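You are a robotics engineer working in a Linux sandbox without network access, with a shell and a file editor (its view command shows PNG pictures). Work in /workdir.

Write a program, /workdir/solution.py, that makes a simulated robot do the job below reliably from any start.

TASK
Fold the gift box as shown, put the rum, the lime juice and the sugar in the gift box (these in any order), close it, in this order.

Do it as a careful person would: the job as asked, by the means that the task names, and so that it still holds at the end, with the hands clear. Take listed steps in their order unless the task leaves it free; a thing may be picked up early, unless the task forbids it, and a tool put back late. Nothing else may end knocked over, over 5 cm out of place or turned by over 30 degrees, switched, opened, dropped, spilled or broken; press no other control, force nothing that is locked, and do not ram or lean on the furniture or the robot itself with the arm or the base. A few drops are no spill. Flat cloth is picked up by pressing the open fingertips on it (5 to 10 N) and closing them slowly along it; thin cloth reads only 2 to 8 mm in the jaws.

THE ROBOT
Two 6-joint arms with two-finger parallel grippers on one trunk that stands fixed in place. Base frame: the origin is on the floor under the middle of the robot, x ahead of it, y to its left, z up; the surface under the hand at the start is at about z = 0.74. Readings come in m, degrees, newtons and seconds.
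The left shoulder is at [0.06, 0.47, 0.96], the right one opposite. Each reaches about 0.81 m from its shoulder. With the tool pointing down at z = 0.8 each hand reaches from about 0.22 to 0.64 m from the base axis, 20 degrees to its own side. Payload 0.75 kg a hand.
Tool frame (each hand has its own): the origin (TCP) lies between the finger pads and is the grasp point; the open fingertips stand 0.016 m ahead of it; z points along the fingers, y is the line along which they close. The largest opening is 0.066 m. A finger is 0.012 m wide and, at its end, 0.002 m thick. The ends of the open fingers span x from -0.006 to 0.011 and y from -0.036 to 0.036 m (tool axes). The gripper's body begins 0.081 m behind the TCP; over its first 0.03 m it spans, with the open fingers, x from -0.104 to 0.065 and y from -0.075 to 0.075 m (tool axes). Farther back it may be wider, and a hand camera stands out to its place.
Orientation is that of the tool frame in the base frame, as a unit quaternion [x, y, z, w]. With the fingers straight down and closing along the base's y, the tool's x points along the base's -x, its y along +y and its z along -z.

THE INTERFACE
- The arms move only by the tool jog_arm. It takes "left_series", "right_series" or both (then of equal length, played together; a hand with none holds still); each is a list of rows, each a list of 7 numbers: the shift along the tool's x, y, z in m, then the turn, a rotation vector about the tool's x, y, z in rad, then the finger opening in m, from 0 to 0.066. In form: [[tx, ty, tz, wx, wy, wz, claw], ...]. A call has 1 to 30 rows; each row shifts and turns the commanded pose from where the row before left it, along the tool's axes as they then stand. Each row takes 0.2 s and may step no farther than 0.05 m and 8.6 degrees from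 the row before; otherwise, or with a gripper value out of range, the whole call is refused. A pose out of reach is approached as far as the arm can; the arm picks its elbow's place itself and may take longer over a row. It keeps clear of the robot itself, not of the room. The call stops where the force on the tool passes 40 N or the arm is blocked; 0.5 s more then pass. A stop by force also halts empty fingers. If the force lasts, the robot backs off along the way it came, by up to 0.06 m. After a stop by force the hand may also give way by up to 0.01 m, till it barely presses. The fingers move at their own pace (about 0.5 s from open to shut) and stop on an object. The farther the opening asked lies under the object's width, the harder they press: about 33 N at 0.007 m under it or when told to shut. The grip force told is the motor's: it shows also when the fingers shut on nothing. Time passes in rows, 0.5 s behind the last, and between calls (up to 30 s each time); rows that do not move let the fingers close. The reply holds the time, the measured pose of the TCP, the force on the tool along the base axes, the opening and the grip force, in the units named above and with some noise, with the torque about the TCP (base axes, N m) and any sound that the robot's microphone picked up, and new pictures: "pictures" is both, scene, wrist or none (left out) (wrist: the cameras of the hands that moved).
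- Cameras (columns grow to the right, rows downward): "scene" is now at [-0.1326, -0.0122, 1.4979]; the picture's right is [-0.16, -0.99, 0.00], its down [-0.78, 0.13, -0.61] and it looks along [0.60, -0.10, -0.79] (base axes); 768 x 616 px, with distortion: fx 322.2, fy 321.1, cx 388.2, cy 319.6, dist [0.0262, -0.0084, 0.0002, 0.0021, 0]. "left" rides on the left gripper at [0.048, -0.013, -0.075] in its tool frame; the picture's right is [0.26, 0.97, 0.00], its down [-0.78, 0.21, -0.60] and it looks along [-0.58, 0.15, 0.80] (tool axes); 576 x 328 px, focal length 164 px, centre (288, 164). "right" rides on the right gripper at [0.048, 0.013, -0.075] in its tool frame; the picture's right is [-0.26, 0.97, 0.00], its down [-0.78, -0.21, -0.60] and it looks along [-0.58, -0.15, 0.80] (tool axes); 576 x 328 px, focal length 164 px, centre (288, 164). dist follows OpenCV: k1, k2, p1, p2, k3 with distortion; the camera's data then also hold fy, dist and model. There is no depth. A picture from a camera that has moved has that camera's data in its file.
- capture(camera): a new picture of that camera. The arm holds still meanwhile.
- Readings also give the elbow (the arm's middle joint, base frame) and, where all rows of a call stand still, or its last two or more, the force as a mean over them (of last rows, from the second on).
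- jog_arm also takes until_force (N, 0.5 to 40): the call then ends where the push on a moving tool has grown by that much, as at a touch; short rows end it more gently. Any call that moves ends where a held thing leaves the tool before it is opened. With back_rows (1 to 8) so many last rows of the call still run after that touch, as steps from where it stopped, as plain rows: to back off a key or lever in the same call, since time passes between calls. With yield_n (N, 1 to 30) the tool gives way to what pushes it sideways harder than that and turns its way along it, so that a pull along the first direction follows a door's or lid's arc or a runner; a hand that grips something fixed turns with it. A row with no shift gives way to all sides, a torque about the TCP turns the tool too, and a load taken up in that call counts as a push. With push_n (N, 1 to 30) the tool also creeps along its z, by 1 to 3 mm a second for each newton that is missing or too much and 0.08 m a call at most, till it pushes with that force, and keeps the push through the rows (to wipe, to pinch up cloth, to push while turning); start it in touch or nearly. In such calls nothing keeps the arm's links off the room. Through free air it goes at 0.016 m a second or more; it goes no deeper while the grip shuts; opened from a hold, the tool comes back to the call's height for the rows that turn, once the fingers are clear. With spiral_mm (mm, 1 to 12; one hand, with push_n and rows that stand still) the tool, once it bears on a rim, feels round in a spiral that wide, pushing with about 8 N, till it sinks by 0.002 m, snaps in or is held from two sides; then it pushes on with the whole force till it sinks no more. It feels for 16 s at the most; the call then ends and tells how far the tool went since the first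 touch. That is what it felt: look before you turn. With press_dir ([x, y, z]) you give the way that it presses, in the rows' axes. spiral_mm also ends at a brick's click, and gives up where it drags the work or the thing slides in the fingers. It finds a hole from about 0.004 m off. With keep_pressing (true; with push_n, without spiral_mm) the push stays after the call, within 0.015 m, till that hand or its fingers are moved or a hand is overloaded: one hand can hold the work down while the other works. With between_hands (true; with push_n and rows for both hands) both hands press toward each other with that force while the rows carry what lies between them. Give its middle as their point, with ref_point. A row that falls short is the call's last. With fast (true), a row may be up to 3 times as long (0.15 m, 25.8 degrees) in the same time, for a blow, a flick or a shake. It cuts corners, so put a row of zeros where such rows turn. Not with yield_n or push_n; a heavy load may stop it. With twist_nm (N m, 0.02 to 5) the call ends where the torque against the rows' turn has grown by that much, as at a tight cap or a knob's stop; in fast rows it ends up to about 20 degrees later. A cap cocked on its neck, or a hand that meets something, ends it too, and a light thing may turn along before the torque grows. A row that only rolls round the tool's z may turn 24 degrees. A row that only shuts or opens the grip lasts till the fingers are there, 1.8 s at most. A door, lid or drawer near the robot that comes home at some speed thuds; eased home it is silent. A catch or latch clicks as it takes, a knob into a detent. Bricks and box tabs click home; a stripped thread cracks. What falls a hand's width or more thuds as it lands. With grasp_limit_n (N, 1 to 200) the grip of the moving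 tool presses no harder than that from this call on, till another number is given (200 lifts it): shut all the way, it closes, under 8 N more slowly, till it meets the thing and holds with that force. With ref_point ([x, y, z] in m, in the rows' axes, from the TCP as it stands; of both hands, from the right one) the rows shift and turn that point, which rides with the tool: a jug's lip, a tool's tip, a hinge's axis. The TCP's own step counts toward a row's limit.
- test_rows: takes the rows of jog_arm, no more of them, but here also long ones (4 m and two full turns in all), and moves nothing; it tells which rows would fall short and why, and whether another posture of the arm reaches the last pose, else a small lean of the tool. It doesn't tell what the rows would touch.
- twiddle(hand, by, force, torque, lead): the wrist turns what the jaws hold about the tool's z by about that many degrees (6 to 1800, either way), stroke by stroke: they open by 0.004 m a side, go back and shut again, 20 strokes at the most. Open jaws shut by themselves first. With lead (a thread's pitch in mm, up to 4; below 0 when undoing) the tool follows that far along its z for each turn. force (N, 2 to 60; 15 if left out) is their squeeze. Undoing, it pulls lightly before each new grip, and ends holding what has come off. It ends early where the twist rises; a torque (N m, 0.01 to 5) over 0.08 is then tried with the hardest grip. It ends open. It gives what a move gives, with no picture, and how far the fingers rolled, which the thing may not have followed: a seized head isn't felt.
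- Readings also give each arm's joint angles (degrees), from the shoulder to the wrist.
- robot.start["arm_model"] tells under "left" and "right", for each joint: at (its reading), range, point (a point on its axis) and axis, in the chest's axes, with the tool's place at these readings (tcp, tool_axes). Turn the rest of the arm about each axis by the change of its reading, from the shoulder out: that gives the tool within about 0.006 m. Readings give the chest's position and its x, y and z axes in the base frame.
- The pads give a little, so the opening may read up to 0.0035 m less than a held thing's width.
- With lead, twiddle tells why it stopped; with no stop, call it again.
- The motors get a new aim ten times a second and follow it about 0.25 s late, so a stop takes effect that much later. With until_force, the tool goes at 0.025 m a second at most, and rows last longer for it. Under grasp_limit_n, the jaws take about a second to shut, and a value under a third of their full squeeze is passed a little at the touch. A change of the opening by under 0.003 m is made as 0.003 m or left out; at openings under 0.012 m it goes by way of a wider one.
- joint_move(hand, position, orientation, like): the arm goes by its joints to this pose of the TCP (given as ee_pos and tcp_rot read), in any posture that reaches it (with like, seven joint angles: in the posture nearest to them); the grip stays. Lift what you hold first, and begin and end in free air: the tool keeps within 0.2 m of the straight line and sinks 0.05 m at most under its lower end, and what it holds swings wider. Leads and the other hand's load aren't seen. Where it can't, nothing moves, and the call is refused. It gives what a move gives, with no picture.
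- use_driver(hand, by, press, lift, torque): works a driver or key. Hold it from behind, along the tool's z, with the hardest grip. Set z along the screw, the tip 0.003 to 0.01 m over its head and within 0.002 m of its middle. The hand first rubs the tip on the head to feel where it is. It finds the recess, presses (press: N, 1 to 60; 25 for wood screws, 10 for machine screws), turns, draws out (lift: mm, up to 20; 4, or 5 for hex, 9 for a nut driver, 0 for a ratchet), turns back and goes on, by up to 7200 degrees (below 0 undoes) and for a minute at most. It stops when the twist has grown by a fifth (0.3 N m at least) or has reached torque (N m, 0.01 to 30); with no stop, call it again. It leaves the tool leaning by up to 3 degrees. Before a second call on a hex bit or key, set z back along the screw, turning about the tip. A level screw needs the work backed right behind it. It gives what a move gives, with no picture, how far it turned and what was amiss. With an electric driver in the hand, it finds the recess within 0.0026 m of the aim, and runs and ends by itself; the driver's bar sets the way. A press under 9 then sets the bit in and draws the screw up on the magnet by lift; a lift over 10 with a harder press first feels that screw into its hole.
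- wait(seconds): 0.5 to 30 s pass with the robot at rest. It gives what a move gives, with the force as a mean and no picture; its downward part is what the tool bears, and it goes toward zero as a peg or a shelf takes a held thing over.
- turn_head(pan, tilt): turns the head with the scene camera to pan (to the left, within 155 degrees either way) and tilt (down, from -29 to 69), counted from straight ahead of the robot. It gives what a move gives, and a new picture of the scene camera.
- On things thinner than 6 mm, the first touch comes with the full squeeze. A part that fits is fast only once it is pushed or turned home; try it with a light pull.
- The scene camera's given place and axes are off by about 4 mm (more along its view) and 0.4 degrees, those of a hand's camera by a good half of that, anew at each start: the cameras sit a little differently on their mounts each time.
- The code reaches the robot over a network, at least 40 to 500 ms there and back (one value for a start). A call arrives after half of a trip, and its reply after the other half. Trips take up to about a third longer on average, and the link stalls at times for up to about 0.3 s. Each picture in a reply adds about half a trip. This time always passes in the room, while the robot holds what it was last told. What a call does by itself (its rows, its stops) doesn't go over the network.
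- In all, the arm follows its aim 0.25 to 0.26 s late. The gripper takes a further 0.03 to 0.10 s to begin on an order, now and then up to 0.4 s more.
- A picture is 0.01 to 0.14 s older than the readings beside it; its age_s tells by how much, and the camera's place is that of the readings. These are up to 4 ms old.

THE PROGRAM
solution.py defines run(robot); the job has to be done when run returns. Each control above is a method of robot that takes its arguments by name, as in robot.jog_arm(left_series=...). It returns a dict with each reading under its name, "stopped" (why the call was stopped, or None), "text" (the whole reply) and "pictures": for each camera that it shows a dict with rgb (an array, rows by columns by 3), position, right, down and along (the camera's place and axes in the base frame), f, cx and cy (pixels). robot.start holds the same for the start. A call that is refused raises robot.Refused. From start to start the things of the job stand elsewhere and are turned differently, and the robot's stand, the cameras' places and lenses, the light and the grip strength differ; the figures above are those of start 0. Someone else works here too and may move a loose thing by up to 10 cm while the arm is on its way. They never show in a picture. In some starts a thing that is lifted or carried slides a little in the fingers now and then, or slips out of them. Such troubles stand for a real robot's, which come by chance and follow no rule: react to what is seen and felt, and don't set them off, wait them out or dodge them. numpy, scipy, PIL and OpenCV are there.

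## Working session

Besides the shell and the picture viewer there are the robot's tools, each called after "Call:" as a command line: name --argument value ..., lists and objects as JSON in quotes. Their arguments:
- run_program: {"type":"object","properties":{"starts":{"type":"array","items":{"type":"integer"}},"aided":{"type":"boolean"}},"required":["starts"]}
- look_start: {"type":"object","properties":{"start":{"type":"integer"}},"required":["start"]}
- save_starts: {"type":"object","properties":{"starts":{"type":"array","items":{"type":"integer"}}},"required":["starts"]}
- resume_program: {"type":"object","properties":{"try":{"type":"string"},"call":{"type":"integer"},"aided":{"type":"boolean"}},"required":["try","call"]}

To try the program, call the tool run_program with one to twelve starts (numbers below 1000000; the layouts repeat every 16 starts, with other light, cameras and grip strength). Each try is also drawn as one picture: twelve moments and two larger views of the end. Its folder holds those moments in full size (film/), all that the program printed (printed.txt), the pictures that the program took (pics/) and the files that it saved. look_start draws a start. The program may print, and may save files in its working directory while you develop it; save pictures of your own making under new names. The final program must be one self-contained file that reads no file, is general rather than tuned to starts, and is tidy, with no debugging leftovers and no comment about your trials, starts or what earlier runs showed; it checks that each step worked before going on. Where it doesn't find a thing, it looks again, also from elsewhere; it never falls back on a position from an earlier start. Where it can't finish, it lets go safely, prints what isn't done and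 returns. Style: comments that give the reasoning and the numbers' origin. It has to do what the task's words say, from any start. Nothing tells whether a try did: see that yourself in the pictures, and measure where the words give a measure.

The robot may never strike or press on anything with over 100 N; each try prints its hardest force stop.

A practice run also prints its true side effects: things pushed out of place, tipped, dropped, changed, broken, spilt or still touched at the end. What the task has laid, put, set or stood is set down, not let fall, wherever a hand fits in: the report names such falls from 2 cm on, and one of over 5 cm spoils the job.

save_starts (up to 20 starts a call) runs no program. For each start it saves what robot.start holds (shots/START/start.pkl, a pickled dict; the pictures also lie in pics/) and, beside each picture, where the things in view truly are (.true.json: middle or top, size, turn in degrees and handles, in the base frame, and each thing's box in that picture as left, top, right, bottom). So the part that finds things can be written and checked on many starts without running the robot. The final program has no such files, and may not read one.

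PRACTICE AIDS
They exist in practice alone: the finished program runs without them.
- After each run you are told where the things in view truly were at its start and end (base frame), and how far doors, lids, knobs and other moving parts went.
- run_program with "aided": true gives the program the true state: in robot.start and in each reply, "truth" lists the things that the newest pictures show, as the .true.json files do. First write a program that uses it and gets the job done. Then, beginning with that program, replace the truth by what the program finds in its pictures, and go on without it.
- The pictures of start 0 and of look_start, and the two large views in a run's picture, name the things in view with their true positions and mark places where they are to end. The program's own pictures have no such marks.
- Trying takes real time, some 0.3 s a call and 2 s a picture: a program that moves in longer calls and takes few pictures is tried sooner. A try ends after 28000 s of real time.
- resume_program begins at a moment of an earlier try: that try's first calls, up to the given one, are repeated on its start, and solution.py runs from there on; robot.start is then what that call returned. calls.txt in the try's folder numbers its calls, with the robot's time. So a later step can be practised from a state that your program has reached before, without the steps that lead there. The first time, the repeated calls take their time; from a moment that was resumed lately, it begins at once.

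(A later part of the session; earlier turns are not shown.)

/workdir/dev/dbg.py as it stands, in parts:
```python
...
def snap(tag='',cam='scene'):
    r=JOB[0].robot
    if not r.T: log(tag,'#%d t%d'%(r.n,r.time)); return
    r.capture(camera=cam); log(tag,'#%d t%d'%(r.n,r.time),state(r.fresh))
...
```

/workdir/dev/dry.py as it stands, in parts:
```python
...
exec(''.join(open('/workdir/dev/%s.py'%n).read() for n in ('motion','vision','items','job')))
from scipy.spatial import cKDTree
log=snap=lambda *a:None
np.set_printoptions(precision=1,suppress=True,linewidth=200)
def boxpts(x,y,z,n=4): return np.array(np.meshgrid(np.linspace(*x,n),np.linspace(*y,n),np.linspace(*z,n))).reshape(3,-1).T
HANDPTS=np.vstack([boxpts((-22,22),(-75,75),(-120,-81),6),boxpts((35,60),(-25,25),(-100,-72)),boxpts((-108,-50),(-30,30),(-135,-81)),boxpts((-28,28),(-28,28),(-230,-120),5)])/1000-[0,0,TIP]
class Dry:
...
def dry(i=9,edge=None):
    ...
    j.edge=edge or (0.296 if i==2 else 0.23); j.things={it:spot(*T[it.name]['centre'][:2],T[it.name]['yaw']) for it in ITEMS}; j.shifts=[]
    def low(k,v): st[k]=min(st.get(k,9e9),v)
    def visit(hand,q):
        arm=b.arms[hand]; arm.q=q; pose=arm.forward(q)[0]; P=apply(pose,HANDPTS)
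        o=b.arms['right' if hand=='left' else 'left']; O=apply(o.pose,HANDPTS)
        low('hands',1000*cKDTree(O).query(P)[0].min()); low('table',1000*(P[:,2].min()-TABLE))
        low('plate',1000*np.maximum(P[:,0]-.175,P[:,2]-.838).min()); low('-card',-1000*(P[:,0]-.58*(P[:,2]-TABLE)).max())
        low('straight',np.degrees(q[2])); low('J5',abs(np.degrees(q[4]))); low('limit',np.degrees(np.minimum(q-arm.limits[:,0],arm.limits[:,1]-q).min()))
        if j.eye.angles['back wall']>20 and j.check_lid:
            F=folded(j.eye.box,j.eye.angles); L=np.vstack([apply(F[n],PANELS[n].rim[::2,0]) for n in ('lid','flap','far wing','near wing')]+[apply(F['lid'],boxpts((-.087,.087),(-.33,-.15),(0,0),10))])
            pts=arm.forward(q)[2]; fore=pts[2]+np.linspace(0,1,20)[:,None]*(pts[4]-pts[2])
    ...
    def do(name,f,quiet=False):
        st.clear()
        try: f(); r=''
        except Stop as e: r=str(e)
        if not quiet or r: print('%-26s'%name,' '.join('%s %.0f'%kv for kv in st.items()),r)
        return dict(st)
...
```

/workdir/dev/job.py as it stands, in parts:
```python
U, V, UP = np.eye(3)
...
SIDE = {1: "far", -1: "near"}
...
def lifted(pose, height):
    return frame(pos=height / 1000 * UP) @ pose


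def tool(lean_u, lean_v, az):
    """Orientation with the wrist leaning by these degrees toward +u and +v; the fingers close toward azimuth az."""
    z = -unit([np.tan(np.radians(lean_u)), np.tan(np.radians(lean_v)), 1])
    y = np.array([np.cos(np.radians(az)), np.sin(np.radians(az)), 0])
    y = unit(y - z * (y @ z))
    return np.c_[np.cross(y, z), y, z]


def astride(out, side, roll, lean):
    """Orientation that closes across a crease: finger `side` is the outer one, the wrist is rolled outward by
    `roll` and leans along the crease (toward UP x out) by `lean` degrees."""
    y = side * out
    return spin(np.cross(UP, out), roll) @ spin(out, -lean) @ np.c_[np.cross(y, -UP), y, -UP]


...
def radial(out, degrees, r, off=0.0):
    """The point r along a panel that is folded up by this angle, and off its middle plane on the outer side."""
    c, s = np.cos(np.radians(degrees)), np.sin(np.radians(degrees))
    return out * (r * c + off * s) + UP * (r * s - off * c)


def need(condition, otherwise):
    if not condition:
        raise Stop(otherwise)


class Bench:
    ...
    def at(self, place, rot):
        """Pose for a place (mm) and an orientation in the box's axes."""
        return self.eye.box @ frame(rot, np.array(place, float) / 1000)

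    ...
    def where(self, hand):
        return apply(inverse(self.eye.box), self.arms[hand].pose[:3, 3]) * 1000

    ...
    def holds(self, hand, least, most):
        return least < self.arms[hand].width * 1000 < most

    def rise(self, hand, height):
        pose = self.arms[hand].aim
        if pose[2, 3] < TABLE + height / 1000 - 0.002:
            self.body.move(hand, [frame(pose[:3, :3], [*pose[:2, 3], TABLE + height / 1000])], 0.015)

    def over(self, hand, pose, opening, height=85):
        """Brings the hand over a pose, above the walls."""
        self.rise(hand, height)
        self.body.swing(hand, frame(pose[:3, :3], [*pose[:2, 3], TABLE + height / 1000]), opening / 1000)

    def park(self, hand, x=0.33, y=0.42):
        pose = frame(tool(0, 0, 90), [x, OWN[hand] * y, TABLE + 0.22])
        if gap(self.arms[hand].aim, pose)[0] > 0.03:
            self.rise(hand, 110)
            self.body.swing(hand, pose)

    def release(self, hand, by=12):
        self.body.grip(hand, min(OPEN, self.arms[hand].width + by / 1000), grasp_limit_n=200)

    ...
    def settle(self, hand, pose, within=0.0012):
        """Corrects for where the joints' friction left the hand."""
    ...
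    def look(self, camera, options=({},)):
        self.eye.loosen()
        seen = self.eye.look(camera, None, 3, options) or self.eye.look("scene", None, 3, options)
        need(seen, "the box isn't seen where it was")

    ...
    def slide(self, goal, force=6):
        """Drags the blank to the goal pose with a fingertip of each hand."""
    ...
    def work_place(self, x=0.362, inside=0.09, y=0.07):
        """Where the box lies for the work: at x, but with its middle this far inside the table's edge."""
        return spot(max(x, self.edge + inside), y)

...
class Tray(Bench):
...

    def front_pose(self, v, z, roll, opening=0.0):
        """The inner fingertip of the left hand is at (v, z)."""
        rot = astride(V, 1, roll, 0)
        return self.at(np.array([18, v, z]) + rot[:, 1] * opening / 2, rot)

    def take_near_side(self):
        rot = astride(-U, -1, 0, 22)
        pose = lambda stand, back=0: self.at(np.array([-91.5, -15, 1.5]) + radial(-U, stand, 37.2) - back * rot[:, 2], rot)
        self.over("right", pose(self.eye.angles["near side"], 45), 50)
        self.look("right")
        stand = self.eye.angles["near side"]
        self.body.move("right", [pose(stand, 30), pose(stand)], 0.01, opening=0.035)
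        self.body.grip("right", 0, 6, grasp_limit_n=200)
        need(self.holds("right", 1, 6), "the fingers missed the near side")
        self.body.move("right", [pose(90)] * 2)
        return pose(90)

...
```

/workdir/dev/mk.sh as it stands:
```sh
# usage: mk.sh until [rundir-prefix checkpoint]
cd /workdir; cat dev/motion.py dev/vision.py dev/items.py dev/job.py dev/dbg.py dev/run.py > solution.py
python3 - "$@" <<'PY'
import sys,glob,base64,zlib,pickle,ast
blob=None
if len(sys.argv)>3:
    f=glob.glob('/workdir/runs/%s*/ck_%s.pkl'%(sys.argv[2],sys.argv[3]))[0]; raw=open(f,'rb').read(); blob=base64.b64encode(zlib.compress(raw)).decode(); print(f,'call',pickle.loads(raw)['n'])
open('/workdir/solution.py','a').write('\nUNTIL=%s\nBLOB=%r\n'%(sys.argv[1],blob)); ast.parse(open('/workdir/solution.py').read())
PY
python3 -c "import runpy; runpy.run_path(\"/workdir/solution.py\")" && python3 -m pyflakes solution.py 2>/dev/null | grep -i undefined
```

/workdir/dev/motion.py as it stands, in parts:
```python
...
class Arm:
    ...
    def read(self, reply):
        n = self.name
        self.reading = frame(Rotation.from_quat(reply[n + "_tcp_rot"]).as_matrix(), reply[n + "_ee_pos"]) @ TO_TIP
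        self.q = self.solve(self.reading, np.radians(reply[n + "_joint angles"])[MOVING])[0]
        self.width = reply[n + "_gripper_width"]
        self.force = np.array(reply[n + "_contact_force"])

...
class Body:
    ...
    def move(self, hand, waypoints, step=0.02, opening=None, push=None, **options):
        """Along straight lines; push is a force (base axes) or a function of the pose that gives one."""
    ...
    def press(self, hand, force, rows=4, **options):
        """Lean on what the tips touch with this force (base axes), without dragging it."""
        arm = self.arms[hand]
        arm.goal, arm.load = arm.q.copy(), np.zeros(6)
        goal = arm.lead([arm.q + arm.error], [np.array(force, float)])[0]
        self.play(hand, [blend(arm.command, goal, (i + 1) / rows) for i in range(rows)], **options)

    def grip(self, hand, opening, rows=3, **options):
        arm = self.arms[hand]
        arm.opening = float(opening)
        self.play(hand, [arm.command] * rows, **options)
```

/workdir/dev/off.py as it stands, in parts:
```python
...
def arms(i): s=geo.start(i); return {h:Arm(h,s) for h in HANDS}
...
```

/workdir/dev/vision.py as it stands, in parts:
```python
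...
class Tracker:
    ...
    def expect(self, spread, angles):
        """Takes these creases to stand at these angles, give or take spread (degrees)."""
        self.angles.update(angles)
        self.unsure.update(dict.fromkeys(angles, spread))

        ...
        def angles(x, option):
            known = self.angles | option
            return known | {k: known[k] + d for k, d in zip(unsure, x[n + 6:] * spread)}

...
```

```bash
cd /workdir; cat dev/vision.py dev/items.py
```

```text
BOARD = 0.003


def mirrored(outline):
    return outline + [(-u, v) for u, v in reversed(outline)]


def blank_panels():
    """name: (parent, point of the crease, axis about which it folds up, outline), in mm."""
    panels = {
        "floor": (None, (0, 0), (1, 0), mirrored([(91.5, -96.7), (91.5, 96.7)])),
        "front wall": ("floor", (0, 96.7), (1, 0), mirrored([(91.5, 96.7), (91.5, 149.6)])),
        "wall top": ("front wall", (0, 149.6), (1, 0), mirrored([(89.5, 149.6), (89.3, 156.4)])),
        "inner wall": ("wall top", (0, 156.4), (1, 0), mirrored([(89.3, 156.4), (87, 208.4)])),
        "back wall": ("floor", (0, -96.7), (-1, 0), mirrored([(91.5, -149.6), (91.5, -96.7)])),
        "lid": ("back wall", (0, -149.6), (-1, 0), mirrored([(87.2, -332.6), (87.2, -149.6)])),
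        "flap": ("lid", (0, -332.6), (-1, 0), mirrored([(71.5, -376.6), (85.5, -332.6)])),
    }
    side = [(91.5, -93.1), (144.7, -93.1), (144.7, 93.1), (91.5, 93.1)]
    ear = [(93, 93.1), (143.5, 93.1), (143.5, 135), (135, 151.5), (93, 151.5)]
    wing = [(87.2, -330), (132.4, -312), (132.4, -207), (122, -186), (107, -167), (87.2, -154)]
    tab = [(32, 208.4), (65, 208.4), (62, 211.5), (35, 211.5)]
    for name, s in (("far", 1), ("near", -1)):
        panels[name + " side"] = ("floor", (s * 91.5, 0), (0, -s), [(s * u, v) for u, v in side])
        panels[name + " front ear"] = (name + " side", (0, 93.1), (1, 0), [(s * u, v) for u, v in ear])
        panels[name + " back ear"] = (name + " side", (0, -93.1), (-1, 0), [(s * u, -v) for u, v in ear])
        panels[name + " tab"] = ("inner wall", (0, 208.4), (1, 0), [(s * u, v) for u, v in tab])
        panels[name + " wing"] = ("lid", (s * 87.2, 0), (0, -s), [(s * u, v) for u, v in wing])
    return panels


class Panel:
    """A convex piece of board, in the coordinates of the flat blank."""

    def __init__(self, parent, crease, axis, outline):
        self.parent = parent
        self.crease = np.array([crease[0] / 1000, crease[1] / 1000, BOARD / 2])
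        self.axis = np.array([*axis, 0.0])
        corners = np.c_[np.array(outline) / 1000, np.zeros(len(outline))]
        self.corners = np.vstack([corners, corners + [0, 0, BOARD]])
        normals, offsets, rim = [[0, 0, 1], [0, 0, -1]], [BOARD, 0], []
        for a, b in zip(corners, np.roll(corners, -1, 0)):
            out = unit(np.cross(b - a, [0, 0, 1]))
            out *= np.sign(out @ (a - corners.mean(0)))
            normals.append(out)
            offsets.append(out @ a)
            n = max(1, round(np.linalg.norm(b - a) / 0.005))
            for s in (np.arange(n) + 0.5) / n:
                rim += [[a + s * (b - a) + [0, 0, z], unit(b - a), out, [0, 0, up]] for z, up in ((0, -1), (BOARD, 1))]
        self.normals, self.offsets = np.array(normals, float), np.array(offsets)
        self.rim = np.array(rim, float)

    def hit(self, origin, rays):
        """Distance along each ray to the panel; inf where it misses."""
        rate = rays @ self.normals.T
        at = (self.offsets - self.normals @ origin) / np.where(np.abs(rate) < 1e-9, 1e-9, rate)
        enter, leave = np.where(rate < 0, at, 0).max(1), np.where(rate >= 0, at, np.inf).min(1)
        return np.where(enter < leave, enter, np.inf)


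PANELS = {name: Panel(*spec) for name, spec in blank_panels().items()}


def folded(pose, angles):
    """Pose of each panel, for the floor's pose and the creases' angles (degrees)."""
    poses = {"floor": pose}
    for name, panel in PANELS.items():
        if panel.parent:
            rot = turn(panel.axis * np.radians(angles.get(name, 0.0)))
            poses[name] = poses[panel.parent] @ frame(rot, panel.crease - rot @ panel.crease)
    return poses


class View:
    """A picture with its camera."""

    def __init__(self, picture):
        u, _, vt = np.linalg.svd(np.array([picture["right"], picture["down"], picture["along"]], float).T)
        self.pose = frame(u @ vt, picture["position"])
        self.focal = np.array([picture["f"], picture.get("fy") or picture["f"]], float)
        self.centre = np.array([picture["cx"], picture["cy"]], float) - 0.5
        self.dist = np.array(picture["dist"] if picture.get("dist") is not None else np.zeros(5), float)
        self.rgb = cv2.GaussianBlur(np.asarray(picture["rgb"], np.float32), (0, 0), 0.7)
        self.size = np.array(self.rgb.shape[1::-1])

    def pixels(self, points):
        """Pixels of points given in the camera's axes."""
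        x, y = points[..., 0] / points[..., 2], points[..., 1] / points[..., 2]
        k1, k2, p1, p2, k3 = self.dist
        r2 = np.minimum(x * x + y * y, 3.0)
        grow = 1 + r2 * (k1 + r2 * (k2 + r2 * k3))
        bent = [x * grow + 2 * p1 * x * y + p2 * (r2 + 2 * x * x), y * grow + p1 * (r2 + 2 * y * y) + 2 * p2 * x * y]
        return np.stack(bent, -1) * self.focal + self.centre

    def rays(self, pixels):
        rays = np.c_[(pixels - self.centre) / self.focal, np.ones(len(pixels))]
        for _ in range(5 if self.dist.any() else 0):
            rays[:, :2] += (pixels - self.pixels(rays)) / self.focal
        return rays

    def colours(self, pixels):
        grid = pixels.reshape(len(pixels), -1, 2).astype(np.float32)
        return cv2.remap(self.rgb, grid[..., 0], grid[..., 1], cv2.INTER_LINEAR).reshape(*pixels.shape[:-1], 3)

    def inside(self, pixels, margin=1):
        return ((pixels >= margin) & (pixels <= self.size - 1 - margin)).all(-1)


def depth(poses, rays):
    """Distance to the board along rays from the origin, for panel poses in the camera's axes."""
    return np.min([PANELS[n].hit(inverse(m)[:3, 3], rays @ m[:3, :3]) for n, m in poses.items()], 0)


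def silhouette(view, poses):
    """Points of the board's outline against its background: panel names, flat places, pixels, outward normals."""
    names, places, pixels, normals = [], [], [], []
    for name, m in poses.items():
        rim = PANELS[name].rim
        point, along, out, up = apply(m, rim[:, 0]), *(rim[:, i] @ m[:3, :3].T for i in (1, 2, 3))
        # An edge is a contour where just one of its two faces looks at the camera.
        keep = ((point * out).sum(1) * (point * up).sum(1) < 0) & (point[:, 2] > 0.03)
        point, away = point[keep], np.cross(point, along)[keep]
        away *= np.sign((away * (out + up)[keep]).sum(1))[:, None]
        names += [name] * len(point)
        places.append(rim[keep, 0])
        pixels.append(view.pixels(point))
        normals.append(away[:, :2] / np.linalg.norm(away[:, :2], axis=1, keepdims=True))
    names, places, pixels, normals = np.array(names), np.vstack(places), np.vstack(pixels), np.vstack(normals)
    keep = view.inside(pixels, 4)
    for off in (1.0, 4.0):
        keep[keep] = np.isinf(depth(poses, view.rays(pixels[keep] + off * normals[keep])))
    return names[keep], places[keep], pixels[keep], normals[keep]


def find_edges(view, pixels, normals, reach):
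    """How far out along each normal the board's brown gives way to the table; nan where it doesn't."""
    offs = np.arange(-reach - 4, reach + 5.0)
    path = pixels[:, None] + offs[None, :, None] * normals[:, None]
    rgb = view.colours(path)
    light, brown = rgb.sum(2) + 1, rgb[..., 0] - rgb[..., 2]
    n = 2 * reach + 1
    before, after = (lambda a: (a[:, :n] + a[:, 1:n + 1]) / 2), (lambda a: (a[:, 7:n + 7] + a[:, 8:]) / 2)
    tint = brown / light
    seen = view.inside(path)
    good = seen[:, :n] & seen[:, 8:] & (before(tint) > 0.06) & (before(tint) - after(tint) > 0.025)
    good &= (after(light) > 0.4 * before(light)) & (before(brown) > after(brown) + 12)
    slope = np.where(good, brown[:, 3:n + 3] - brown[:, 5:n + 5], 0)
    best = (slope / (1 + (offs[4:-4] / reach) ** 2)).argmax(1)
    rows = np.arange(len(best))
    around = np.stack([brown[rows, best + 3 + k] - brown[rows, best + 5 + k] for k in (-2, -1, 0, 1, 2)], 1).clip(0) ** 2
    fine = around @ np.arange(-2, 3) / (around.sum(1) + 1e-6)
    return np.where(slope[rows, best] > 3, offs[best + 4] + fine, np.nan)


def fit(view, model, x, reaches):
    """Fits model(x) -> panel poses in the camera's axes to the outline seen; x is counted in standard deviations.

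    Returns x, its covariance and how many outline points agree, of how many that nothing dark hides."""
    info, agree, total = np.eye(len(x)), 0, 0
    for reach in reaches:
        names, places, pixels, normals = silhouette(view, model(x))
        if len(names) < 8:
            return x, np.eye(len(x)), 0, 0
        offs = find_edges(view, pixels, normals, reach)
        ok = np.isfinite(offs)
        light = np.minimum(*(view.colours(pixels + k * normals).sum(1) for k in (-3, 3)))
        total = int((ok | (light > 0.45 * np.percentile(light, 90))).sum())
        names, places, normals, goal = names[ok], places[ok], normals[ok], (pixels + offs[:, None] * normals)[ok]
        groups = {n: names == n for n in set(names)}

        def misses(x):
            poses, points = model(x), np.zeros((len(places), 3))
            for n, rows in groups.items():
                points[rows] = apply(poses[n], places[rows])
            return ((view.pixels(points) - goal) * normals).sum(1)

        miss = misses(x)
        jac = np.stack([(misses(x + d) - miss) / 1e-3 for d in np.eye(len(x)) * 1e-3], 1)
        step = np.zeros(len(x))
        for scale in np.array([1, 0.5, 0.3, 0.2, 0.2]) * max(reach, 4):
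            weight = 0.3 / (1 + ((miss + jac @ step) / scale) ** 2) ** 2 / max(1.0, scale / 2) ** 2
            info = jac.T @ (jac * weight[:, None]) + np.eye(len(x))
            step = -np.linalg.solve(info, jac.T @ (weight * miss) + x)
        x = x + step
        agree = int((np.abs(miss + jac @ step) < 1.2).sum())
    return x, np.linalg.inv(info), agree, total


def nudged(pose, x):
    """The pose shifted by x[:3] and turned about its own origin by x[3:6], in outer axes."""
    return frame(turn(x[3:6]) @ pose[:3, :3], pose[:3, 3] + x[:3])


JOINTS = {"left": slice(0, 6), "right": slice(12, 18)}
MOUNT = {"left": slice(6, 12), "right": slice(18, 24), "scene": slice(24, 30)}
BOX = slice(30, 34)


class Tracker:
    """Kalman filter over the joints' zero errors, the cameras' mounts and the box's place (x, y, z, yaw)."""

    def __init__(self, body):
        self.body = body
        hand = [np.radians(2.0)] * 6 + [0.002] * 3 + [np.radians(0.25)] * 3
        self.cov = np.diag(np.array(hand * 2 + [0.004] * 3 + [np.radians(0.4)] * 3 + [0.01, 0.01, 0.001, 0.05]) ** 2)
        self.state = np.zeros(34)
        self.state[BOX] = [0.4, 0, TABLE, 0]
        self.angles, self.unsure = dict.fromkeys(PANELS, 0.0), {}

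    @staticmethod
    def box_at(state):
        return frame(turn([0, 0, state[BOX][3]]), state[BOX][:3])

    @property
    def box(self):
        return self.box_at(self.state)

    def place(self, pose):
        self.state[BOX] = [*pose[:2, 3], self.state[BOX][2], np.arctan2(pose[1, 0], pose[0, 0])]

    def loosen(self, shift=0.004, yaw=0.02):
        self.cov[BOX, BOX] += np.diag([shift, shift, 0, yaw]) ** 2

    def camera(self, name, view, state):
        if name == "scene":
            return view.pose @ nudged(np.eye(4), state[MOUNT[name]])
        arm = self.body.arms[name]
        return arm.forward(arm.q + state[JOINTS[name]])[0] @ nudged(inverse(arm.reading) @ view.pose, state[MOUNT[name]])

    def capture(self, name):
        return View(self.body.robot.capture(camera=name)["pictures"][name])

    def expect(self, spread, angles):
        """Takes these creases to stand at these angles, give or take spread (degrees)."""
        self.angles.update(angles)
        self.unsure.update(dict.fromkeys(angles, spread))

    def look(self, name, view=None, tries=1, options=({},)):
        """Updates the estimate from a picture; tells whether the box was seen where it was thought to be.

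        options are other states of the creases that may hold; the one that explains the outline best is kept."""
        view = view or self.capture(name)
        unsure = {k: spread for k, spread in self.unsure.items() if spread} | {k: 8.0 for option in options for k in option}
        root, n, spread = np.linalg.cholesky(self.cov), len(self.state), np.array(list(unsure.values()))
        # Play in the joints makes each picture's camera pose a little its own.
        play = np.array([0.0007] * 3 + [0.003] * 3) * (0.2 if name == "scene" else 1)

        def angles(x, option):
            known = self.angles | option
            return known | {k: known[k] + d for k, d in zip(unsure, x[n + 6:] * spread)}

        def model(x, option):
            state = self.state + root @ x[:n]
            camera = nudged(self.camera(name, view, state), x[n:n + 6] * play)
            return folded(inverse(camera) @ self.box_at(state), angles(x, option))

        fits = []
        for i in range(tries + 1):
            guess = np.r_[np.random.default_rng(i).normal(size=n) * (i > 1), np.zeros(6 + len(unsure))]
            reaches = [10, 6, 3, 3] if i == 0 else [30, 30, 20, 12, 6, 3, 3]
            fits += [(*fit(view, lambda x: model(x, option), guess, reaches), option) for option in options]
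            x, cov, agree, total, option = max(fits, key=lambda f: f[2] - 0.5 * (f[3] - f[2]) - 0.5 * f[0] @ f[0])
            if agree > 0.75 * total:
                break
        good = agree >= 40 and agree > 0.4 * total
        self.last = (name, agree, total, round(float(np.linalg.norm(x)), 1), good)
        self.shown = (view, model(x, option))
        if good:
            self.angles = angles(x, option)
            self.unsure |= dict(zip(unsure, np.maximum(spread * np.sqrt(np.diag(cov))[n + 6:], 2.0)))
            self.state, self.cov = self.state + root @ x[:n], root @ cov[:n, :n] @ root.T
            for hand, arm in self.body.arms.items():
                arm.error = self.state[JOINTS[hand]].copy()
        return good

    def search(self, yaws, options=({},)):
        """Finds the box anywhere on the table in a scene picture, trying these turns (degrees)."""
        view = self.capture("scene")
        camera = self.camera("scene", view, self.state)
        rgb = plan_view(view, camera, TABLE)
        tint = tint_of(rgb) - np.median(tint_of(rgb[OPEN_TABLE]))
        brown = np.clip((tint - 0.04) / 0.025, -1, 1) * (rgb.sum(2) > 0.6 * np.median(rgb[OPEN_TABLE].sum(1)))
        brown = np.where((brown > 0) & (rgb[..., 1] > rgb[..., 0]), 0, brown).astype(np.float32)
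        best, half = (-np.inf,), 110
        for yaw in yaws:
            pose, mask = frame(turn([0, 0, np.radians(yaw)]), self.box[:3, 3]), np.zeros((2 * half + 1,) * 2, np.uint8)
            for name, m in folded(pose, self.angles).items():
                rays = apply(m, PANELS[name].corners) - camera[:3, 3]
                shade = camera[:2, 3] + rays[:, :2] * (TABLE - camera[2, 3]) / rays[:, 2:] - pose[:2, 3]
                cv2.fillConvexPoly(mask, cv2.convexHull(np.round(shade[:, ::-1] / CELL + half).astype(np.int32)), 1)
            score = cv2.filter2D(brown, -1, 2.0 * mask - cv2.dilate(mask, np.ones((13, 13))), borderType=cv2.BORDER_CONSTANT)
            cell = np.unravel_index(score.argmax(), score.shape)
            if score[cell] > best[0]:
                best = score[cell], frame(pose[:3, :3], [*GRID[cell], TABLE])
        self.place(best[1])
        self.loosen(0.01, 0.05)
        return self.look("scene", view, 4, options)


CELL = 0.004
GRID = np.stack(np.meshgrid(np.arange(0.1, 0.86, CELL), np.arange(-0.68, 0.68, CELL), indexing="ij"), -1)
OPEN_TABLE = (np.abs(GRID[..., 0] - 0.43) < 0.12) & (np.abs(np.abs(GRID[..., 1]) - 0.45) < 0.15)


def plan_view(view, camera, height):
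    """The picture as seen from straight above, for what lies at this height."""
    return view.colours(view.pixels(apply(inverse(camera), np.dstack([GRID, np.full(GRID.shape[:2], height)]))))


def tint_of(rgb):
    return (rgb[..., 0] - rgb[..., 2]) / (rgb.sum(-1) + 1)


def table_edge(view, camera):
    """x from which on the table is seen to be there."""
    rgb = plan_view(view, camera, TABLE)
    usual = np.median(rgb[OPEN_TABLE], 0)
    light = rgb.sum(2) / usual.sum()
    bare = (np.abs(tint_of(rgb) - tint_of(usual)) < 0.035) & (light > 0.7) & (light < 1.4)
    share = bare[:, OPEN_TABLE.any(0)].mean(1)
    return GRID[np.flatnonzero((share < 0.35) & (GRID[:, 0, 0] < 0.34))[-1] + 1, 0, 0]


def strip(half, v0, v1):
    return mirrored([(half, v0), (half, v1)])


class Item:
    """A thing that lies flat. Its axes: x across, y along it toward the cap; all sizes in mm.

    parts are convex outlines, marks are (outline, value) on the top; feature maps colours to about 1 on the thing."""

    def __init__(self, name, size, parts, marks, feature, least, place):
        self.name, self.parts, self.marks, self.feature = name, parts, marks, feature
        self.width, self.length, self.height = size
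        self.least = least
        self.place = frame(turn([0, 0, np.pi]), [place[0] / 1000, place[1] / 1000, BOARD])
        self.corners = np.array([(x / 1000, y / 1000, 0) for outline in parts for x, y in outline])

    def templates(self, yaw, slant, cell):
        """(Expected feature, where it counts) for the outline and for the marks, in the plane of the top, where
        the foot shows shifted by slant (m)."""
        half = int((self.length / 2 + 35) / 1000 / cell)

        def drawn(outlines, shifts):
            image = np.zeros((8 * half + 4,) * 2, np.float32)
            for outline in outlines:
                points = np.array(outline) / 1000 @ turn([0, 0, yaw])[:2, :2].T
                corners = np.vstack([points + s for s in shifts])[:, ::-1] / cell * 4 + 4 * half + 1.5
                cv2.fillConvexPoly(image, cv2.convexHull(np.round(corners).astype(np.int32)), 1)
            return cv2.GaussianBlur(cv2.resize(image, (2 * half + 1,) * 2, interpolation=cv2.INTER_AREA), (0, 0), 0.0013 / cell)

        disc = lambda r: cv2.getStructuringElement(cv2.MORPH_ELLIPSE, (2 * round(r / cell) + 1,) * 2)
        whole, marks = drawn(self.parts, [0, slant]), drawn(self.marks, [0])
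        pairs = [(whole, cv2.dilate(whole, disc(0.012)) * (1 - cv2.dilate(marks, disc(0.002))))]
        return pairs + [(1 - marks, cv2.erode(drawn(self.parts[:1], [0]), disc(0.002)))] * bool(self.marks)

    def match(self, view, camera, middle, reach, cell, yaws, floor):
        """Correlates the plan view round a place with the thing's looks: the best score and turn for each cell, and the cells."""
        top = floor + self.height / 1000
        steps = [np.arange(-round(r / cell), round(r / cell) + 1) * cell for r in np.add(reach, self.length / 2000 + 0.035)]
        grid = np.stack(np.meshgrid(*steps, indexing="ij"), -1) + middle
        points = apply(inverse(camera), np.dstack([grid, np.full(grid.shape[:2], top)]))
        pixels = view.pixels(points)
        seen = view.inside(pixels) & (points[..., 2] > 0.02)
        rgb = view.colours(pixels)
        usual = np.median(rgb[seen], 0) if seen.any() else np.ones(3)
        # The robot's parts are dark and wider than a label's stripe.
        dark = (rgb.max(2) < 0.45 * usual.max()) & (np.ptp(rgb, axis=2) < 25)
        seen &= cv2.morphologyEx(dark.astype(np.uint8), cv2.MORPH_OPEN, np.ones((round(0.012 / cell),) * 2)) == 0
        image, seen = (self.feature(rgb + 4, usual + 4) * seen).astype(np.float32), seen.astype(np.float32)
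        slant = (camera[:2, 3] - middle) * (top - floor) / (camera[2, 3] - floor)
        total = lambda a, kernel: cv2.matchTemplate(a, kernel.astype(np.float32), cv2.TM_CCORR)

        def likeness(looks, counts):
            n = total(seen, counts) + 1
            mean, expected = total(image, counts) / n, total(seen, counts * looks) / n
            spread = (total(image ** 2, counts) / n - mean ** 2).clip(0) + 0.1 ** 2
            spread *= (total(seen, counts * looks ** 2) / n - expected ** 2).clip(0.03)
            return (total(image, counts * looks) / n - mean * expected) / np.sqrt(spread) * np.minimum(1, 1.3 * n / counts.sum())

        scores = np.array([[likeness(*pair) for pair in self.templates(yaw, slant, cell)] for yaw in yaws]).clip(0)
        scores = scores.prod(1) ** (1 / scores.shape[1])
        half = (len(grid) - scores.shape[1]) // 2
        return scores, grid[half:-half, half:-half]

    def refine(self, view, camera, pose, floor=TABLE):
        """Best score and pose near this one, or near this one turned end for end."""
        best = []
        for start in yaw_of(pose) + np.array([0, np.pi]):
            place, yaw = pose[:2, 3], start
            for reach, cell, step in ((0.016, 0.002, 5.0), (0.004, 0.001, 1.5)):
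                yaws = yaw + np.radians(step) * np.arange(-3, 4)
                scores, grid = self.match(view, camera, place, (reach, reach), cell, yaws, floor)
                k, i, j = np.unravel_index(scores.argmax(), scores.shape)
                place, yaw = grid[i, j], yaws[k]
            best.append((float(scores.max()), frame(turn([0, 0, yaw]), [*place, floor])))
        return max(best, key=lambda found: found[0])

    def find(self, view, camera, middle, reach, floor=TABLE):
        """Best score and pose within reach (x, y) of a place."""
        yaws = np.radians(np.arange(0, 360, 15))
        scores, grid = self.match(view, camera, np.array(middle), reach, CELL, yaws, floor)
        peaks, found = scores.max(0), []
        for _ in range(3):
            cell = np.unravel_index(peaks.argmax(), peaks.shape)
            found.append(self.refine(view, camera, frame(turn([0, 0, yaws[scores[(..., *cell)].argmax()]]), [*grid[cell], floor]), floor))
            peaks[np.linalg.norm(grid - grid[cell], axis=2) < 0.04] = -1
            if found[-1][0] > 0.8:
                break
        return max(found, key=lambda found: found[0])


def yaw_of(pose):
    return np.arctan2(pose[1, 0], pose[0, 0])


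def whiteness(rgb, usual):
    return np.clip(np.log(rgb.min(-1) / usual.min()) / 0.4, -2, 2)


def greenness(rgb, usual):
    green = lambda c: (2 * c[..., 1] - c[..., 0] - c[..., 2]) / c.sum(-1)
    return np.clip((green(rgb) - green(usual) - 0.05) / 0.2, 0, 1)


def blueness(rgb, usual):
    return np.clip((tint_of(usual) - tint_of(rgb) - 0.06) / 0.15, 0, 1)


RUM = Item("rum", (52, 125, 22), [mirrored([(26, -62.5), (26, 25), (10, 43)]), strip(9, 43, 62.5)],
           [strip(20, 11.5, 17.5), strip(20, -56.5, -50.5)], whiteness, 0.56, (44, 14))
LIME = Item("lime juice", (44, 105, 20), [mirrored([(22, -52.5), (22, 17), (9, 33)]), strip(9, 33, 52.5)],
            [strip(16, -43, 1)], greenness, 0.5, (-46, 24))
SUGAR = Item("sugar", (50, 70, 22), [strip(25, -35, 35)], [], blueness, 0.66, (-5, -55))
ITEMS = (SUGAR, LIME, RUM)
```

```bash
cd /workdir; grep -n "def fold_front" -A48 dev/job_v075.py; grep -n "def fold_front" -A40 dev/job_v078.py; ls runs | tail -30
```

```text
345:    def fold_front(self):
346-        body, hand, pose = self.body, "left", self.front_pose
347-        self.slide(self.work_place())
348-        self.park("right")
349-        self.over(hand, pose(228, 35, 35), 0)
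350-        body.move(hand, [pose(228, 35, 35)], 0.012)
351-        self.look(hand)
352-        body.move(hand, [pose(222, 4, 35)], 0.008)
353-        held = self.take_near_side()
354-        body.move("right", [lifted(held, 30)], 0.006)
355-        body.move(hand, [pose(212, 3, 35), pose(203, 6, 35)], 0.003)
356-        body.move("right", [held], 0.005)
357-        body.press("right", -8 * UP)
358-        tip = lambda a: np.array([0, 96.7, 1.5]) + radial(V, a, 111, 4) - np.interp(a, [10, 60, 90], [8, 13, 20]) * radial(V, max(a, 72), 1)
359-        body.move(hand, [pose(*tip(a)[1:], np.interp(a, [50, 90], [35, 22])) for a in np.arange(10, 91, 2.5)], push=self.force(-2 * V))
360-        for v, z, roll, opening in ((84, 92, 22, 0), (70, 86, 22, 20), (60, 74, 22, 48), (56, 60, 22, 48), (58, 47, 18, 44),
361-                                    (64, 35, 10, 36), (73, 24, 4, 27), (80, 18, 0, 20)):
362-            body.move(hand, [pose(v, z, roll, opening)], 0.004, opening=opening / 1000)
363-        body.grip(hand, 0, 5, grasp_limit_n=200)
364-        body.move(hand, [pose(84, 20, 8, 14)] * 3)
365-        clicks = body.clicks
366-        for _ in range(3):
367-            body.grip(hand, 0.025)
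368-            body.move(hand, [pose(81, 7, 0, 25)], 0.004)
369-            body.grip(hand, 0, 6)
370-            need(self.holds(hand, 6, 14), "the inner wall isn't between the fingers")
371-            body.move(hand, [pose(88.5, 8.4, -5, 9)] * 3)
372-            if body.clicks >= clicks + 2:
373-                break
374-        for each in HANDS:
375-            self.release(each, 25)
376-            self.rise(each, 85)
377-        self.park("right")
378-        locked = {"front wall": 90, "wall top": 82, "inner wall": 99}
379-        self.eye.expect(0, locked | {f"{s} {p}": 90 for s in SIDE.values() for p in ("side", "front ear")})
380-        need(body.clicks >= clicks + 2, "the tabs didn't click home")
381-
382-    def flatten_ear(self, su):
383-        """Pushes a back ear on till it lies against its side."""
384-        body, hand, rot = self.body, "right", astride(-V, -1, 30, 0)
385-
069_start9
070_start9
071_start9
072_start9
073_start9
074_start9
075_start9
076_start9
077_start0
077_start1
077_start2
077_start3
077_start4
077_start5
077_start6
077_start7
078_start0
078_start2
078_start5
078_start9
079_start0
079_start2
079_start5
079_start9
080_start0
080_start5
081_start0
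081_start2
081_start9
082_start9
```

```bash
cd /workdir; sed -n '/== 5/,$p' runs/081_start9*/log.txt | cut -c1-200 | head -70; echo; cat runs/082_start9*/log.txt | cut -c1-200 | head -60
```

```text
== 5 tuck the front ears
   after slide  #209 t387 
      look #218 left 300 377 1.6 True err [3.7 4.8] 0.0 | box(360 80 741 y1 t0) | est/true 
      width left 3.1
      width left 3.4
   after tuck_ear 1 1 #226 t429 fFE75 box(360 79 741 y0 t0)
      look #228 left 184 259 1.3 True err [3.6 2.6] 0.9 |  | est/true 
      width left 2.8
      width left 3.1
   after tuck_ear -1 1 #236 t455 nFE72 nS86 box(360 78 741 y0 t0)
   end #237 t455 
== 6 tuck the back ears
   after slide  #238 t455 
      look #247 right 112 130 2.1 True err [3.9 1.9] 0.1 | box(359 75 741 y0 t0) | est/true 
      width right 3.6
      width right 4.5
   after tuck_ear 1 -1 #255 t501 fBE75
      look #257 right 167 215 1.2 True err [3.7 4.9] 0.2 |  | est/true 
      width right 3.4
      width right 2.8
   after tuck_ear -1 -1 #265 t525 nBE76 nS88 box(359 75 742 y0 t0)
   end #266 t525 
== 7 fold the front wall
   after slide  #267 t525 
      look #274 left 111 142 1.0 True err [1.6 1.6] 0.5 | box(358 77 742 y0 t0) | est/true 
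      look #277 right 73 117 0.8 True err [2.8 2.7] 0.6 |  | est/true 
      width right 1.7
      width left 8.1
      width left 8.1
      width left 8.1
!! fold the front wall: the tabs didn't click home
   FAILED #315 t619 FW52 WT34 IW72 fFE81 nFE85 box(359 78 741 y2 t0)
   FAILED left #316 t619 
      look #324 scene 240 362 0.9 True err [2.5 1.7] 0.1 |  | est/true FW 90/52 WT 82/34 IW 99/72 fS 90/82
   after slide  #325 t631 
      look #328 left 111 152 1.0 True err [4.  3.8] -0.6 |  | est/true FW 90/52 WT 82/34 IW 99/72 fS 90/82
      look #331 right 73 135 1.1 True err [1.1 2.7] 0.4 |  | est/true FW 90/52 WT 82/34 IW 99/72 fS 90/82
      width right 1.7
      STOP 345 stopped in row 3 (left hand): the force on the tool passed its limit at 40 N (the readings
!! fold the front wall: stopped in row 3 (left hand): the force on the tool passed its limit at 40 N (the readings are from after the stop); the commanded pose is now the measured one
   FAILED #346 t674 FW68 WT40 IW79 fS92 nS91 box(358 77 741 y2 t0)
   FAILED left #347 t674 
   FAILED right #348 t674 
      look #358 scene 241 360 0.4 True err [3.  1.9] -0.2 | FW52 WT34 IW72 fS82 nS88 box(357 84 742 y2 t0) | est/true FW 90/52 WT 82/34 IW 99/72 fS 90/82
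      STOP 367 stopped in row 4 (left hand): the force on the tool passed its limit at 40 N (the readings
!! fold the front wall: stopped in row 4 (left hand): the force on the tool passed its limit at 40 N (the readings are from after the stop); the commanded pose is now the measured one
   FAILED #368 t713 FW34 fFE75 nFE76 box(356 49 742 y0 t0)
   FAILED left #369 t713 
   FAILED right #370 t713 
      look #378 scene 240 325 0.6 True err [3.  1.5] 0.7 |  | est/true FW 90/34 WT 82/34 IW 99/71 fFE 90/75 nFE 90/76
      look #392 scene 237 369 1.5 True err [3.  2.8] 0.5 | FW9 WT40 IW136 fFE78 box(357 51 742 y0 t0) | est/true FW 90/9 WT 82/40 IW 99/136 fFE 90/78 nFE 90/76
      look #406 scene 234 366 0.6 True err [2.9 2.3] -0.2 | fS75 nS75 box(357 63 742 y1 t0) | est/true FW 90/8 WT 82/40 IW 99/136 fFE 90/77 nFE 90/75 fS 90/75 nS 90/75
   after slide  #407 t789 
      look #410 left 72 146 1.5 True err [6.4 1.6] -1.3 |  | est/true FW 90/8 WT 82/40 IW 99/136 fFE 90/77 nFE 90/75 fS 90/75 nS 90/75
      look #413 right 46 119 0.6 False err [6.4 1.6] -1.3 |  | est/true FW 90/8 WT 82/40 IW 99/136 fFE 90/77 nFE 90/75 fS 90/75 nS 90/75
      look #414 scene 192 348 1.2 True err [3.1 2.3] -0.2 |  | est/true FW 90/8 WT 82/40 IW 99/136 fFE 90/77 nFE 90/75 fS 90/75 nS 90/75
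      width right 2.0
      width left 0.0
!! fold the front wall: the inner wall isn't between the fingers
   FAILED #437 t845 FW2 WT46 fFE75 nS88 box(359 64 741 y1 t0)
   FAILED left #438 t845 
   FAILED right #439 t845 
      look #448 scene 235 370 1.7 True err [3.3 2.9] 0.1 | FW10 IW132 nFE79 nS76 box(364 65 742 y0 t0) | est/true FW 90/10 WT 82/46 IW 99/132 fFE 90/75 nFE 90/79 fS 90/75 nS 90/76
   after slide  #449 t864 
      look #452 left 69 152 1.4 True err [6.4 1.8] -1.0 |  | est/true FW 90/10 WT 82/46 IW 99/132 fFE 90/75 nFE 90/79 fS 90/75 nS 90/76
      look #455 right 44 114 0.7 False err [6.4 1.8] -1.0 |  | est/true FW 90/10 WT 82/46 IW 99/132 fFE 90/75 nFE 90/79 fS 90/75 nS 90/76
      look #456 scene 192 352 1.1 True err [3.6 2.9] 0.1 |  | est/true FW 90/10 WT 82/46 IW 99/132 fFE 90/75 nFE 90/79 fS 90/75 nS 90/76
      width right 2.0
      width left 0.0
!! fold the front wall: the inner wall isn't between the fingers

== 7 fold the front wall
   after slide  #267 t525 fFE75 nFE72 fBE75 nBE76 fS82 nS88 box(359 75 742 y0 t0) rum(667 404 751 y123 t0) lime(609 -444 750 y69 t0) sugar(314 -457 751 y-135 t0)
      look #274 left 110 139 1.0 True err [1.9 2.4] 0.6 | box(358 76 742 y0 t0) | est/true 
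      look #277 right 70 119 0.7 True err [3.  3.4] 0.6 |  | est/true 
      width right 1.7
      up #287 t569 FW82 WT8 IW6 fFE87 nFE89 fS76 box(360 74 741 y0 t0)
      way 84 92 #289 t571 FW90 fFE91
         [-9.1 86.9 91.4] [-7.   9.1  2.3]
      way 70 86 #291 t572 WT28 IW14 fFE95
         [-8.8 78.3 84. ] [-9.8  8.5  6.2]
      way 60 74 #293 t574 WT33 IW29 fS78
         [-6.5 77.5 70.7] [ 3.5 -2.5  9.5]
      way 56 60 #295 t576 FW88 WT36 IW54 fS80
         [-7.5 76.3 54. ] [-5.   5.3  7. ]
      way 58 47 #297 t578 FW90 WT23 IW82 nS90
         [-7.4 75.5 45. ] [-4.7  4.9 10.5]
      STOP 298 stopped in row 3 (left hand): the held thing left the tool; the commanded pose is now the 
      way 64 35 #301 t581 WT30 IW101 fFE89 fS84
         [-8.7 78.7 34.3] [-5.4  4.1  9.4]
      way 73 24 #303 t583 WT37 IW112
         [-9.  81.7 28.7] [-4.9  2.2 14.4]
      STOP 304 stopped in row 2 (left hand): the held thing left the tool; the commanded pose is now the 
      way 80 18 #307 t588 WT48 IW120 fS87 box(359 74 741 y0 t0)
         [-11.1  87.5  16.4] [-1.8 -2.   5.2]
      roll8 #310 t591 WT58 box(357 76 742 y1 t0)
      width left 8.1
      low #314 t597 box(356 78 741 y2 t0)
      roll-5 #316 t598 box(356 77 742 y1 t1)
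      width left 8.1
      low #320 t603 
      roll-5 #322 t604 WT60 box(356 78 744 y1 t2)
      width left 8.1
      low #326 t609 WT58 box(355 78 744 y2 t2)
      roll-5 #328 t610 box(355 78 745 y1 t2)
!! fold the front wall: the tabs didn't click home
   FAILED #335 t624 FW51 WT33 IW72 nFE85 fS82 nS88 box(354 78 741 y2 t0)
   FAILED left #336 t624 
   end #343 t635 
!! GAVE UP 7 fold the front wall
```

```bash
cd /workdir; python3 - <<'E'
import re
s=open('dev/job.py').read()
a=s.index('    def front_pose'); b=s.index('    def take_near_side')
s=s[:a]+'''    def front_pose(self, v, z, roll, opening=0.0, u=0.0):
        """The inner fingertip of the left hand is at (v, z)."""
        rot = astride(V, 1, roll, 0)
        return self.at(np.array([u, v, z]) + rot[:, 1] * opening / 2, rot)

'''+s[b:]
a=s.index('    def fold_front'); b=s.index('    def flatten_ear')
s=s[:a]+'''    def lift_front(self):
        """Raises the straight front wall by its end; gives the way on for the left hand."""
        body, pose = self.body, self.front_pose
        tip = lambda a: np.array([0, 96.7, 1.5]) + radial(V, a, 111, 4) - np.interp(a, [10, 60, 90], [8, 13, 20]) * radial(V, max(a, 72), 1)
        self.over("left", pose(228, 35, 35), 0, 125)
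        body.move("left", [pose(228, 35, 35)], 0.012)
        self.look("left")
        start = self.eye.angles["front wall"]
        held = self.take_near_side()
        if start < 20:
            # Lifted by its side, the blank lets a fingertip under the wall's end.
            body.move("left", [pose(222, 4, 35)], 0.008)
            body.move("right", [lifted(held, 30)], 0.006)
            body.move("left", [pose(212, 3, 35), pose(203, 6, 35)], 0.003)
            body.move("right", [held], 0.005)
        body.press("right", -8 * UP)
        body.move("left", [pose(*tip(a)[1:], np.interp(a, [50, 90], [35, 22])) for a in np.arange(max(10, start - 25), 91, 2.5)],
                  push=self.force(-2 * V))
        return (84, 92, 22, 0), (70, 86, 22, 20), (60, 74, 22, 48), (56, 60, 22, 48)

    def catch_front(self):
        """Comes down astride a front wall that has sprung half open; gives the way on for the left hand."""
        self.take_near_side()
        self.body.press("right", -8 * UP)
        self.over("left", self.front_pose(90, 100, 35, 66), 66, 100)
        self.look("left")
        return (90, 78, 35, 66), (80, 72, 35, 60), (62, 60, 25, 52)

    def fold_front(self):
        body, pose, creases = self.body, self.front_pose, ("front wall", "wall top", "inner wall")
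        self.slide(self.work_place())
        self.park("right")
        way = self.lift_front() if self.eye.angles["inner wall"] < 35 else self.catch_front()
        self.eye.expect(6, dict(zip(creases, (52, 34, 72))))
        for v, z, roll, opening in (*way, (58, 47, 18, 44), (64, 35, 10, 36), (73, 24, 4, 27), (80, 18, 0, 20)):
            body.move("left", [pose(v, z, roll, opening)], 0.004, opening=opening / 1000)
        clicks = body.clicks
        body.move("left", [pose(81, 12, 0, 22, 45)], 0.006, opening=0.022)
        body.grip("left", 0, 5, grasp_limit_n=200)
        need(self.holds("left", 6, 14), "the inner wall isn't between the fingers"); snap('      low', "left")
        self.release("right", 25)
        rot = tool(-6, -24, 180)
        ridge = lambda: self.at(np.array([-68, 90.5, 58]) - 2.5 * rot[:, 0], rot)
        self.over("right", ridge(), 0, 95)
        sides = {f"{s} {p}": 90 for s in SIDE.values() for p in ("side", "front ear")}
        sprung = dict(self.eye.angles), dict(self.eye.unsure)
        self.eye.expect(0, dict(zip(creases, (90, 65, 115))) | sides)
        try:
            self.look("right")
            self.settle("right", lifted(ridge(), 8))
            body.grip("left", 0, 2, grasp_limit_n=8); snap('      light', "left")
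            body.move("right", [ridge()], 0.003, push=-4 * UP)
            for force in (12, 18, 24):
                body.press("right", -force * UP); snap('      press %d' % force, "left"); log('        ', self.where("right"), self.arms["right"].force, self.arms["left"].width * 1000)
                if body.clicks >= clicks + 2:
                    break
            body.move("right", [lifted(ridge(), 15)], 0.005)
            need(body.clicks >= clicks + 2, "the tabs didn't click home")
        except Stop:
            self.eye.angles, self.eye.unsure = sprung
            raise
        self.eye.expect(0, dict(zip(creases, (90, 82, 99))))
        self.rise("right", 85)
        self.park("right")
        self.release("left", 25)
        self.rise("left", 85)

'''+s[b:]
open('dev/job.py','w').write(s)
E
python3 dev/dry.py 9 2 | grep -E "start|front wall"
sed -i 's/tool(-6, -24, 180)/tool(-6, -24, 0)/' dev/job.py;  python3 dev/dry.py 9 2 | grep -E "start|front wall"
```

```text
start 9
fold the front wall        hands 1 table 39 plate -15 -card -493 straight 36 J5 22 limit 9 
start 2
fold the front wall        hands 3 table 39 plate 7 -card -493 straight 26 J5 22 limit 5 
start 9
fold the front wall        hands 18 table 39 plate -15 -card -493 straight 39 J5 22 limit 9 
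start 2
fold the front wall        hands 18 table 39 plate 7 -card -493 straight 31 J5 22 limit 7 
```

```bash
cd /workdir; python3 - <<'E'
s=open('dev/dry.py').read()
s=s.replace("    def low(k,v): st[k]=min(st.get(k,9e9),v)\n","""    W={}
    def low(k,v):
        if v<st.get(k,9e9):
            st[k]=v; f=sys._getframe(); names=[]
            while f: 
                if f.f_code.co_filename=='<string>' and f.f_code.co_name not in ('move','trace','swing','<lambda>','<listcomp>'): names.append('%s:%d'%(f.f_code.co_name,f.f_lineno-OFF))
                f=f.f_back
            W[k]='/'.join(names[:2])
""")
s=s.replace("from scipy.spatial import cKDTree","OFF=sum(len(open('/workdir/dev/%s.py'%n).read().split('\\n'))-1 for n in ('motion','vision','items'))\nfrom scipy.spatial import cKDTree")
s=s.replace("' '.join('%s %.0f'%kv for kv in st.items()),r)","' '.join('%s %.0f'%kv+('[%s]'%W[kv[0]] if kv[1]<{'hands':20,'table':5,'plate':5,'limit':22,'straight':20,'J5':12,'lid':10}.get(kv[0],-999) else '') for kv in st.items()),r)")
open('dev/dry.py','w').write(s)
E
python3 dev/dry.py 9
```

```text
start 9
clear the table            hands 631 table 96 plate 48 -card -332 straight 121 J5 25 limit 38 
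fold the near side         hands 83 table 47 plate 15 -card -485 straight 76 J5 31 limit 20[hold:157/fold_side:291] the side's edge slipped from the finger
fold the far side          hands 34 table 48 plate 101 -card -515 straight 64 J5 20 limit 17[touch:224/pinch:232] the side's edge slipped from the finger
tuck the front ears        hands 55 table 48 plate 0[tuck_ear:315/tuck_ears:334] -card -547 straight 65 J5 17 limit 20[tuck_ear:320/tuck_ears:334] 
tuck the back ears         hands 153 table 48 plate 68 -card -501 straight 42 J5 18 limit 8[tuck_ear:315/tuck_ears:334] the right hand can't reach [ 0.5 -0.   0.8]
fold the front wall        hands 18[park:90/fold_front:417] table 39 plate -15[take_near_side:348/lift_front:362] -card -493 straight 39 J5 22 limit 9[rise:79/over:83] 
crease the far back ear    hands 59 table 87 plate 127 -card -487 straight 63 J5 38 limit 18[flatten_ear:435] 
crease the near back ear   hands 56 table 87 plate 52 -card -407 straight 91 J5 24 limit 34 
raise the lid              hands 125 table 67 plate 74 -card -419 straight 72 J5 32 limit 37 
fold the far wing          hands 197 table 150 plate 126 -card -529 straight 64 J5 32 limit 27 
fold the near wing         hands 242 table 157 plate 59 -card -346 straight 82 J5 15 limit 33 
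fold the flap              hands 221 table 93 plate 127 -card -406 straight 102 J5 39 limit 38 
crease the far wing        hands 242 table 88 plate 135 -card -470 straight 78 J5 36 limit 32 
crease the near wing       hands 229 table 88 plate 17 -card -374 straight 100 J5 18 limit 44 
raise the back wall        hands 132 table 43 plate 83 -card -432 straight 95 J5 28 limit 33 
turn the box               hands 281 table 102 plate 17 -card -402 straight 64 J5 46 limit 20[carry:195/turn_box:734] lid -11[carry:195/turn_box:734] 
put in the sugar           hands 302 table 91 plate 31 -card -402 straight 57 J5 19 limit 16[set_down:679/load:765] lid 26 
put in the lime juice      hands 343 table 89 plate 28 -card -690 straight 32 J5 37 limit 6[pick:661/load:758] lid 64 
put in the rum             hands 301 table 82 plate 38 -card -690 straight 35 J5 38 limit 7[pick:661/shift:712] lid 72 
close the box              hands 173 table 48 plate 17 -card -424 straight 66 J5 31 limit 20[take_front:186/carry:192] lid 1[close:603] 
['s', 'r']
```

```bash
cd /workdir; python3 - <<'E'
s=open('dev/dry.py').read()
s=s.replace("log=snap=lambda *a:None","log=snap=lambda *a:None\n_need=need\ndef need(c,m):\n    if 'edge slipped' not in m: _need(c,m)")
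open('dev/dry.py','w').write(s)
E
python3 dev/dry.py 9 2 | grep -E "start|side|ears|front wall"; sh dev/mk.sh 7 081_start9 7;  echo "TRIES=2" >> solution.py
```

```text
start 9
fold the near side         hands 61 table 47 plate 15 -card -485 straight 76 J5 31 limit 20[hold:157/fold_side:291] 
fold the far side          hands 34 table 48 plate 90 -card -521 straight 64 J5 20 limit 17[touch:224/pinch:232] 
tuck the front ears        hands 112 table 48 plate 28 -card -474 straight 81 J5 17 limit 17[tuck_ear:320/tuck_ears:334] 
tuck the back ears         hands 112 table 48 plate 28 -card -461 straight 37 J5 18 limit 7[tuck_ear:320/tuck_ears:334] 
fold the front wall        hands 18[park:90/fold_front:417] table 39 plate 22 -card -452 straight 39 J5 22 limit 10[fold_front:405] 
start 2
fold the near side         hands 61 table 47 plate 45 -card -518 straight 67 J5 30 limit 16[hold:157/fold_side:291] 
fold the far side          hands 34 table 48 plate 78 -card -521 straight 64 J5 20 limit 17[touch:224/pinch:232] 
tuck the front ears        hands 112 table 48 plate 28 -card -474 straight 81 J5 17 limit 17[tuck_ear:320/tuck_ears:334] 
tuck the back ears         hands 112 table 48 plate 28 -card -461 straight 37 J5 18 limit 7[tuck_ear:320/tuck_ears:334] 
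fold the front wall        hands 18[park:90/fold_front:417] table 39 plate 41 -card -476 straight 31 J5 22 limit 7[fold_front:405] 
/workdir/runs/081_start9/ck_7.pkl call 266
```

```bash
cd /workdir; for az in 20 -20; do sed -i -E "s/tool\(-6, -24, -?[0-9]+\)/tool(-6, -24, $az)/" dev/job.py;  python3 dev/dry.py 9 2 | grep -E "front wall"; done
```

```text
fold the front wall        hands 7[park:90/fold_front:417] table 39 plate 22 -card -452 straight 39 J5 22 limit 10[fold_front:405] 
fold the front wall        hands 7[park:90/fold_front:417] table 39 plate 41 -card -476 straight 31 J5 22 limit 7[fold_front:405] 
fold the front wall        hands 16[park:90/fold_front:417] table 39 plate 22 -card -452 straight 39 J5 22 limit 10[fold_front:405] 
fold the front wall        hands 18[park:90/fold_front:417] table 39 plate 41 -card -476 straight 31 J5 22 limit 7[fold_front:405] 
```

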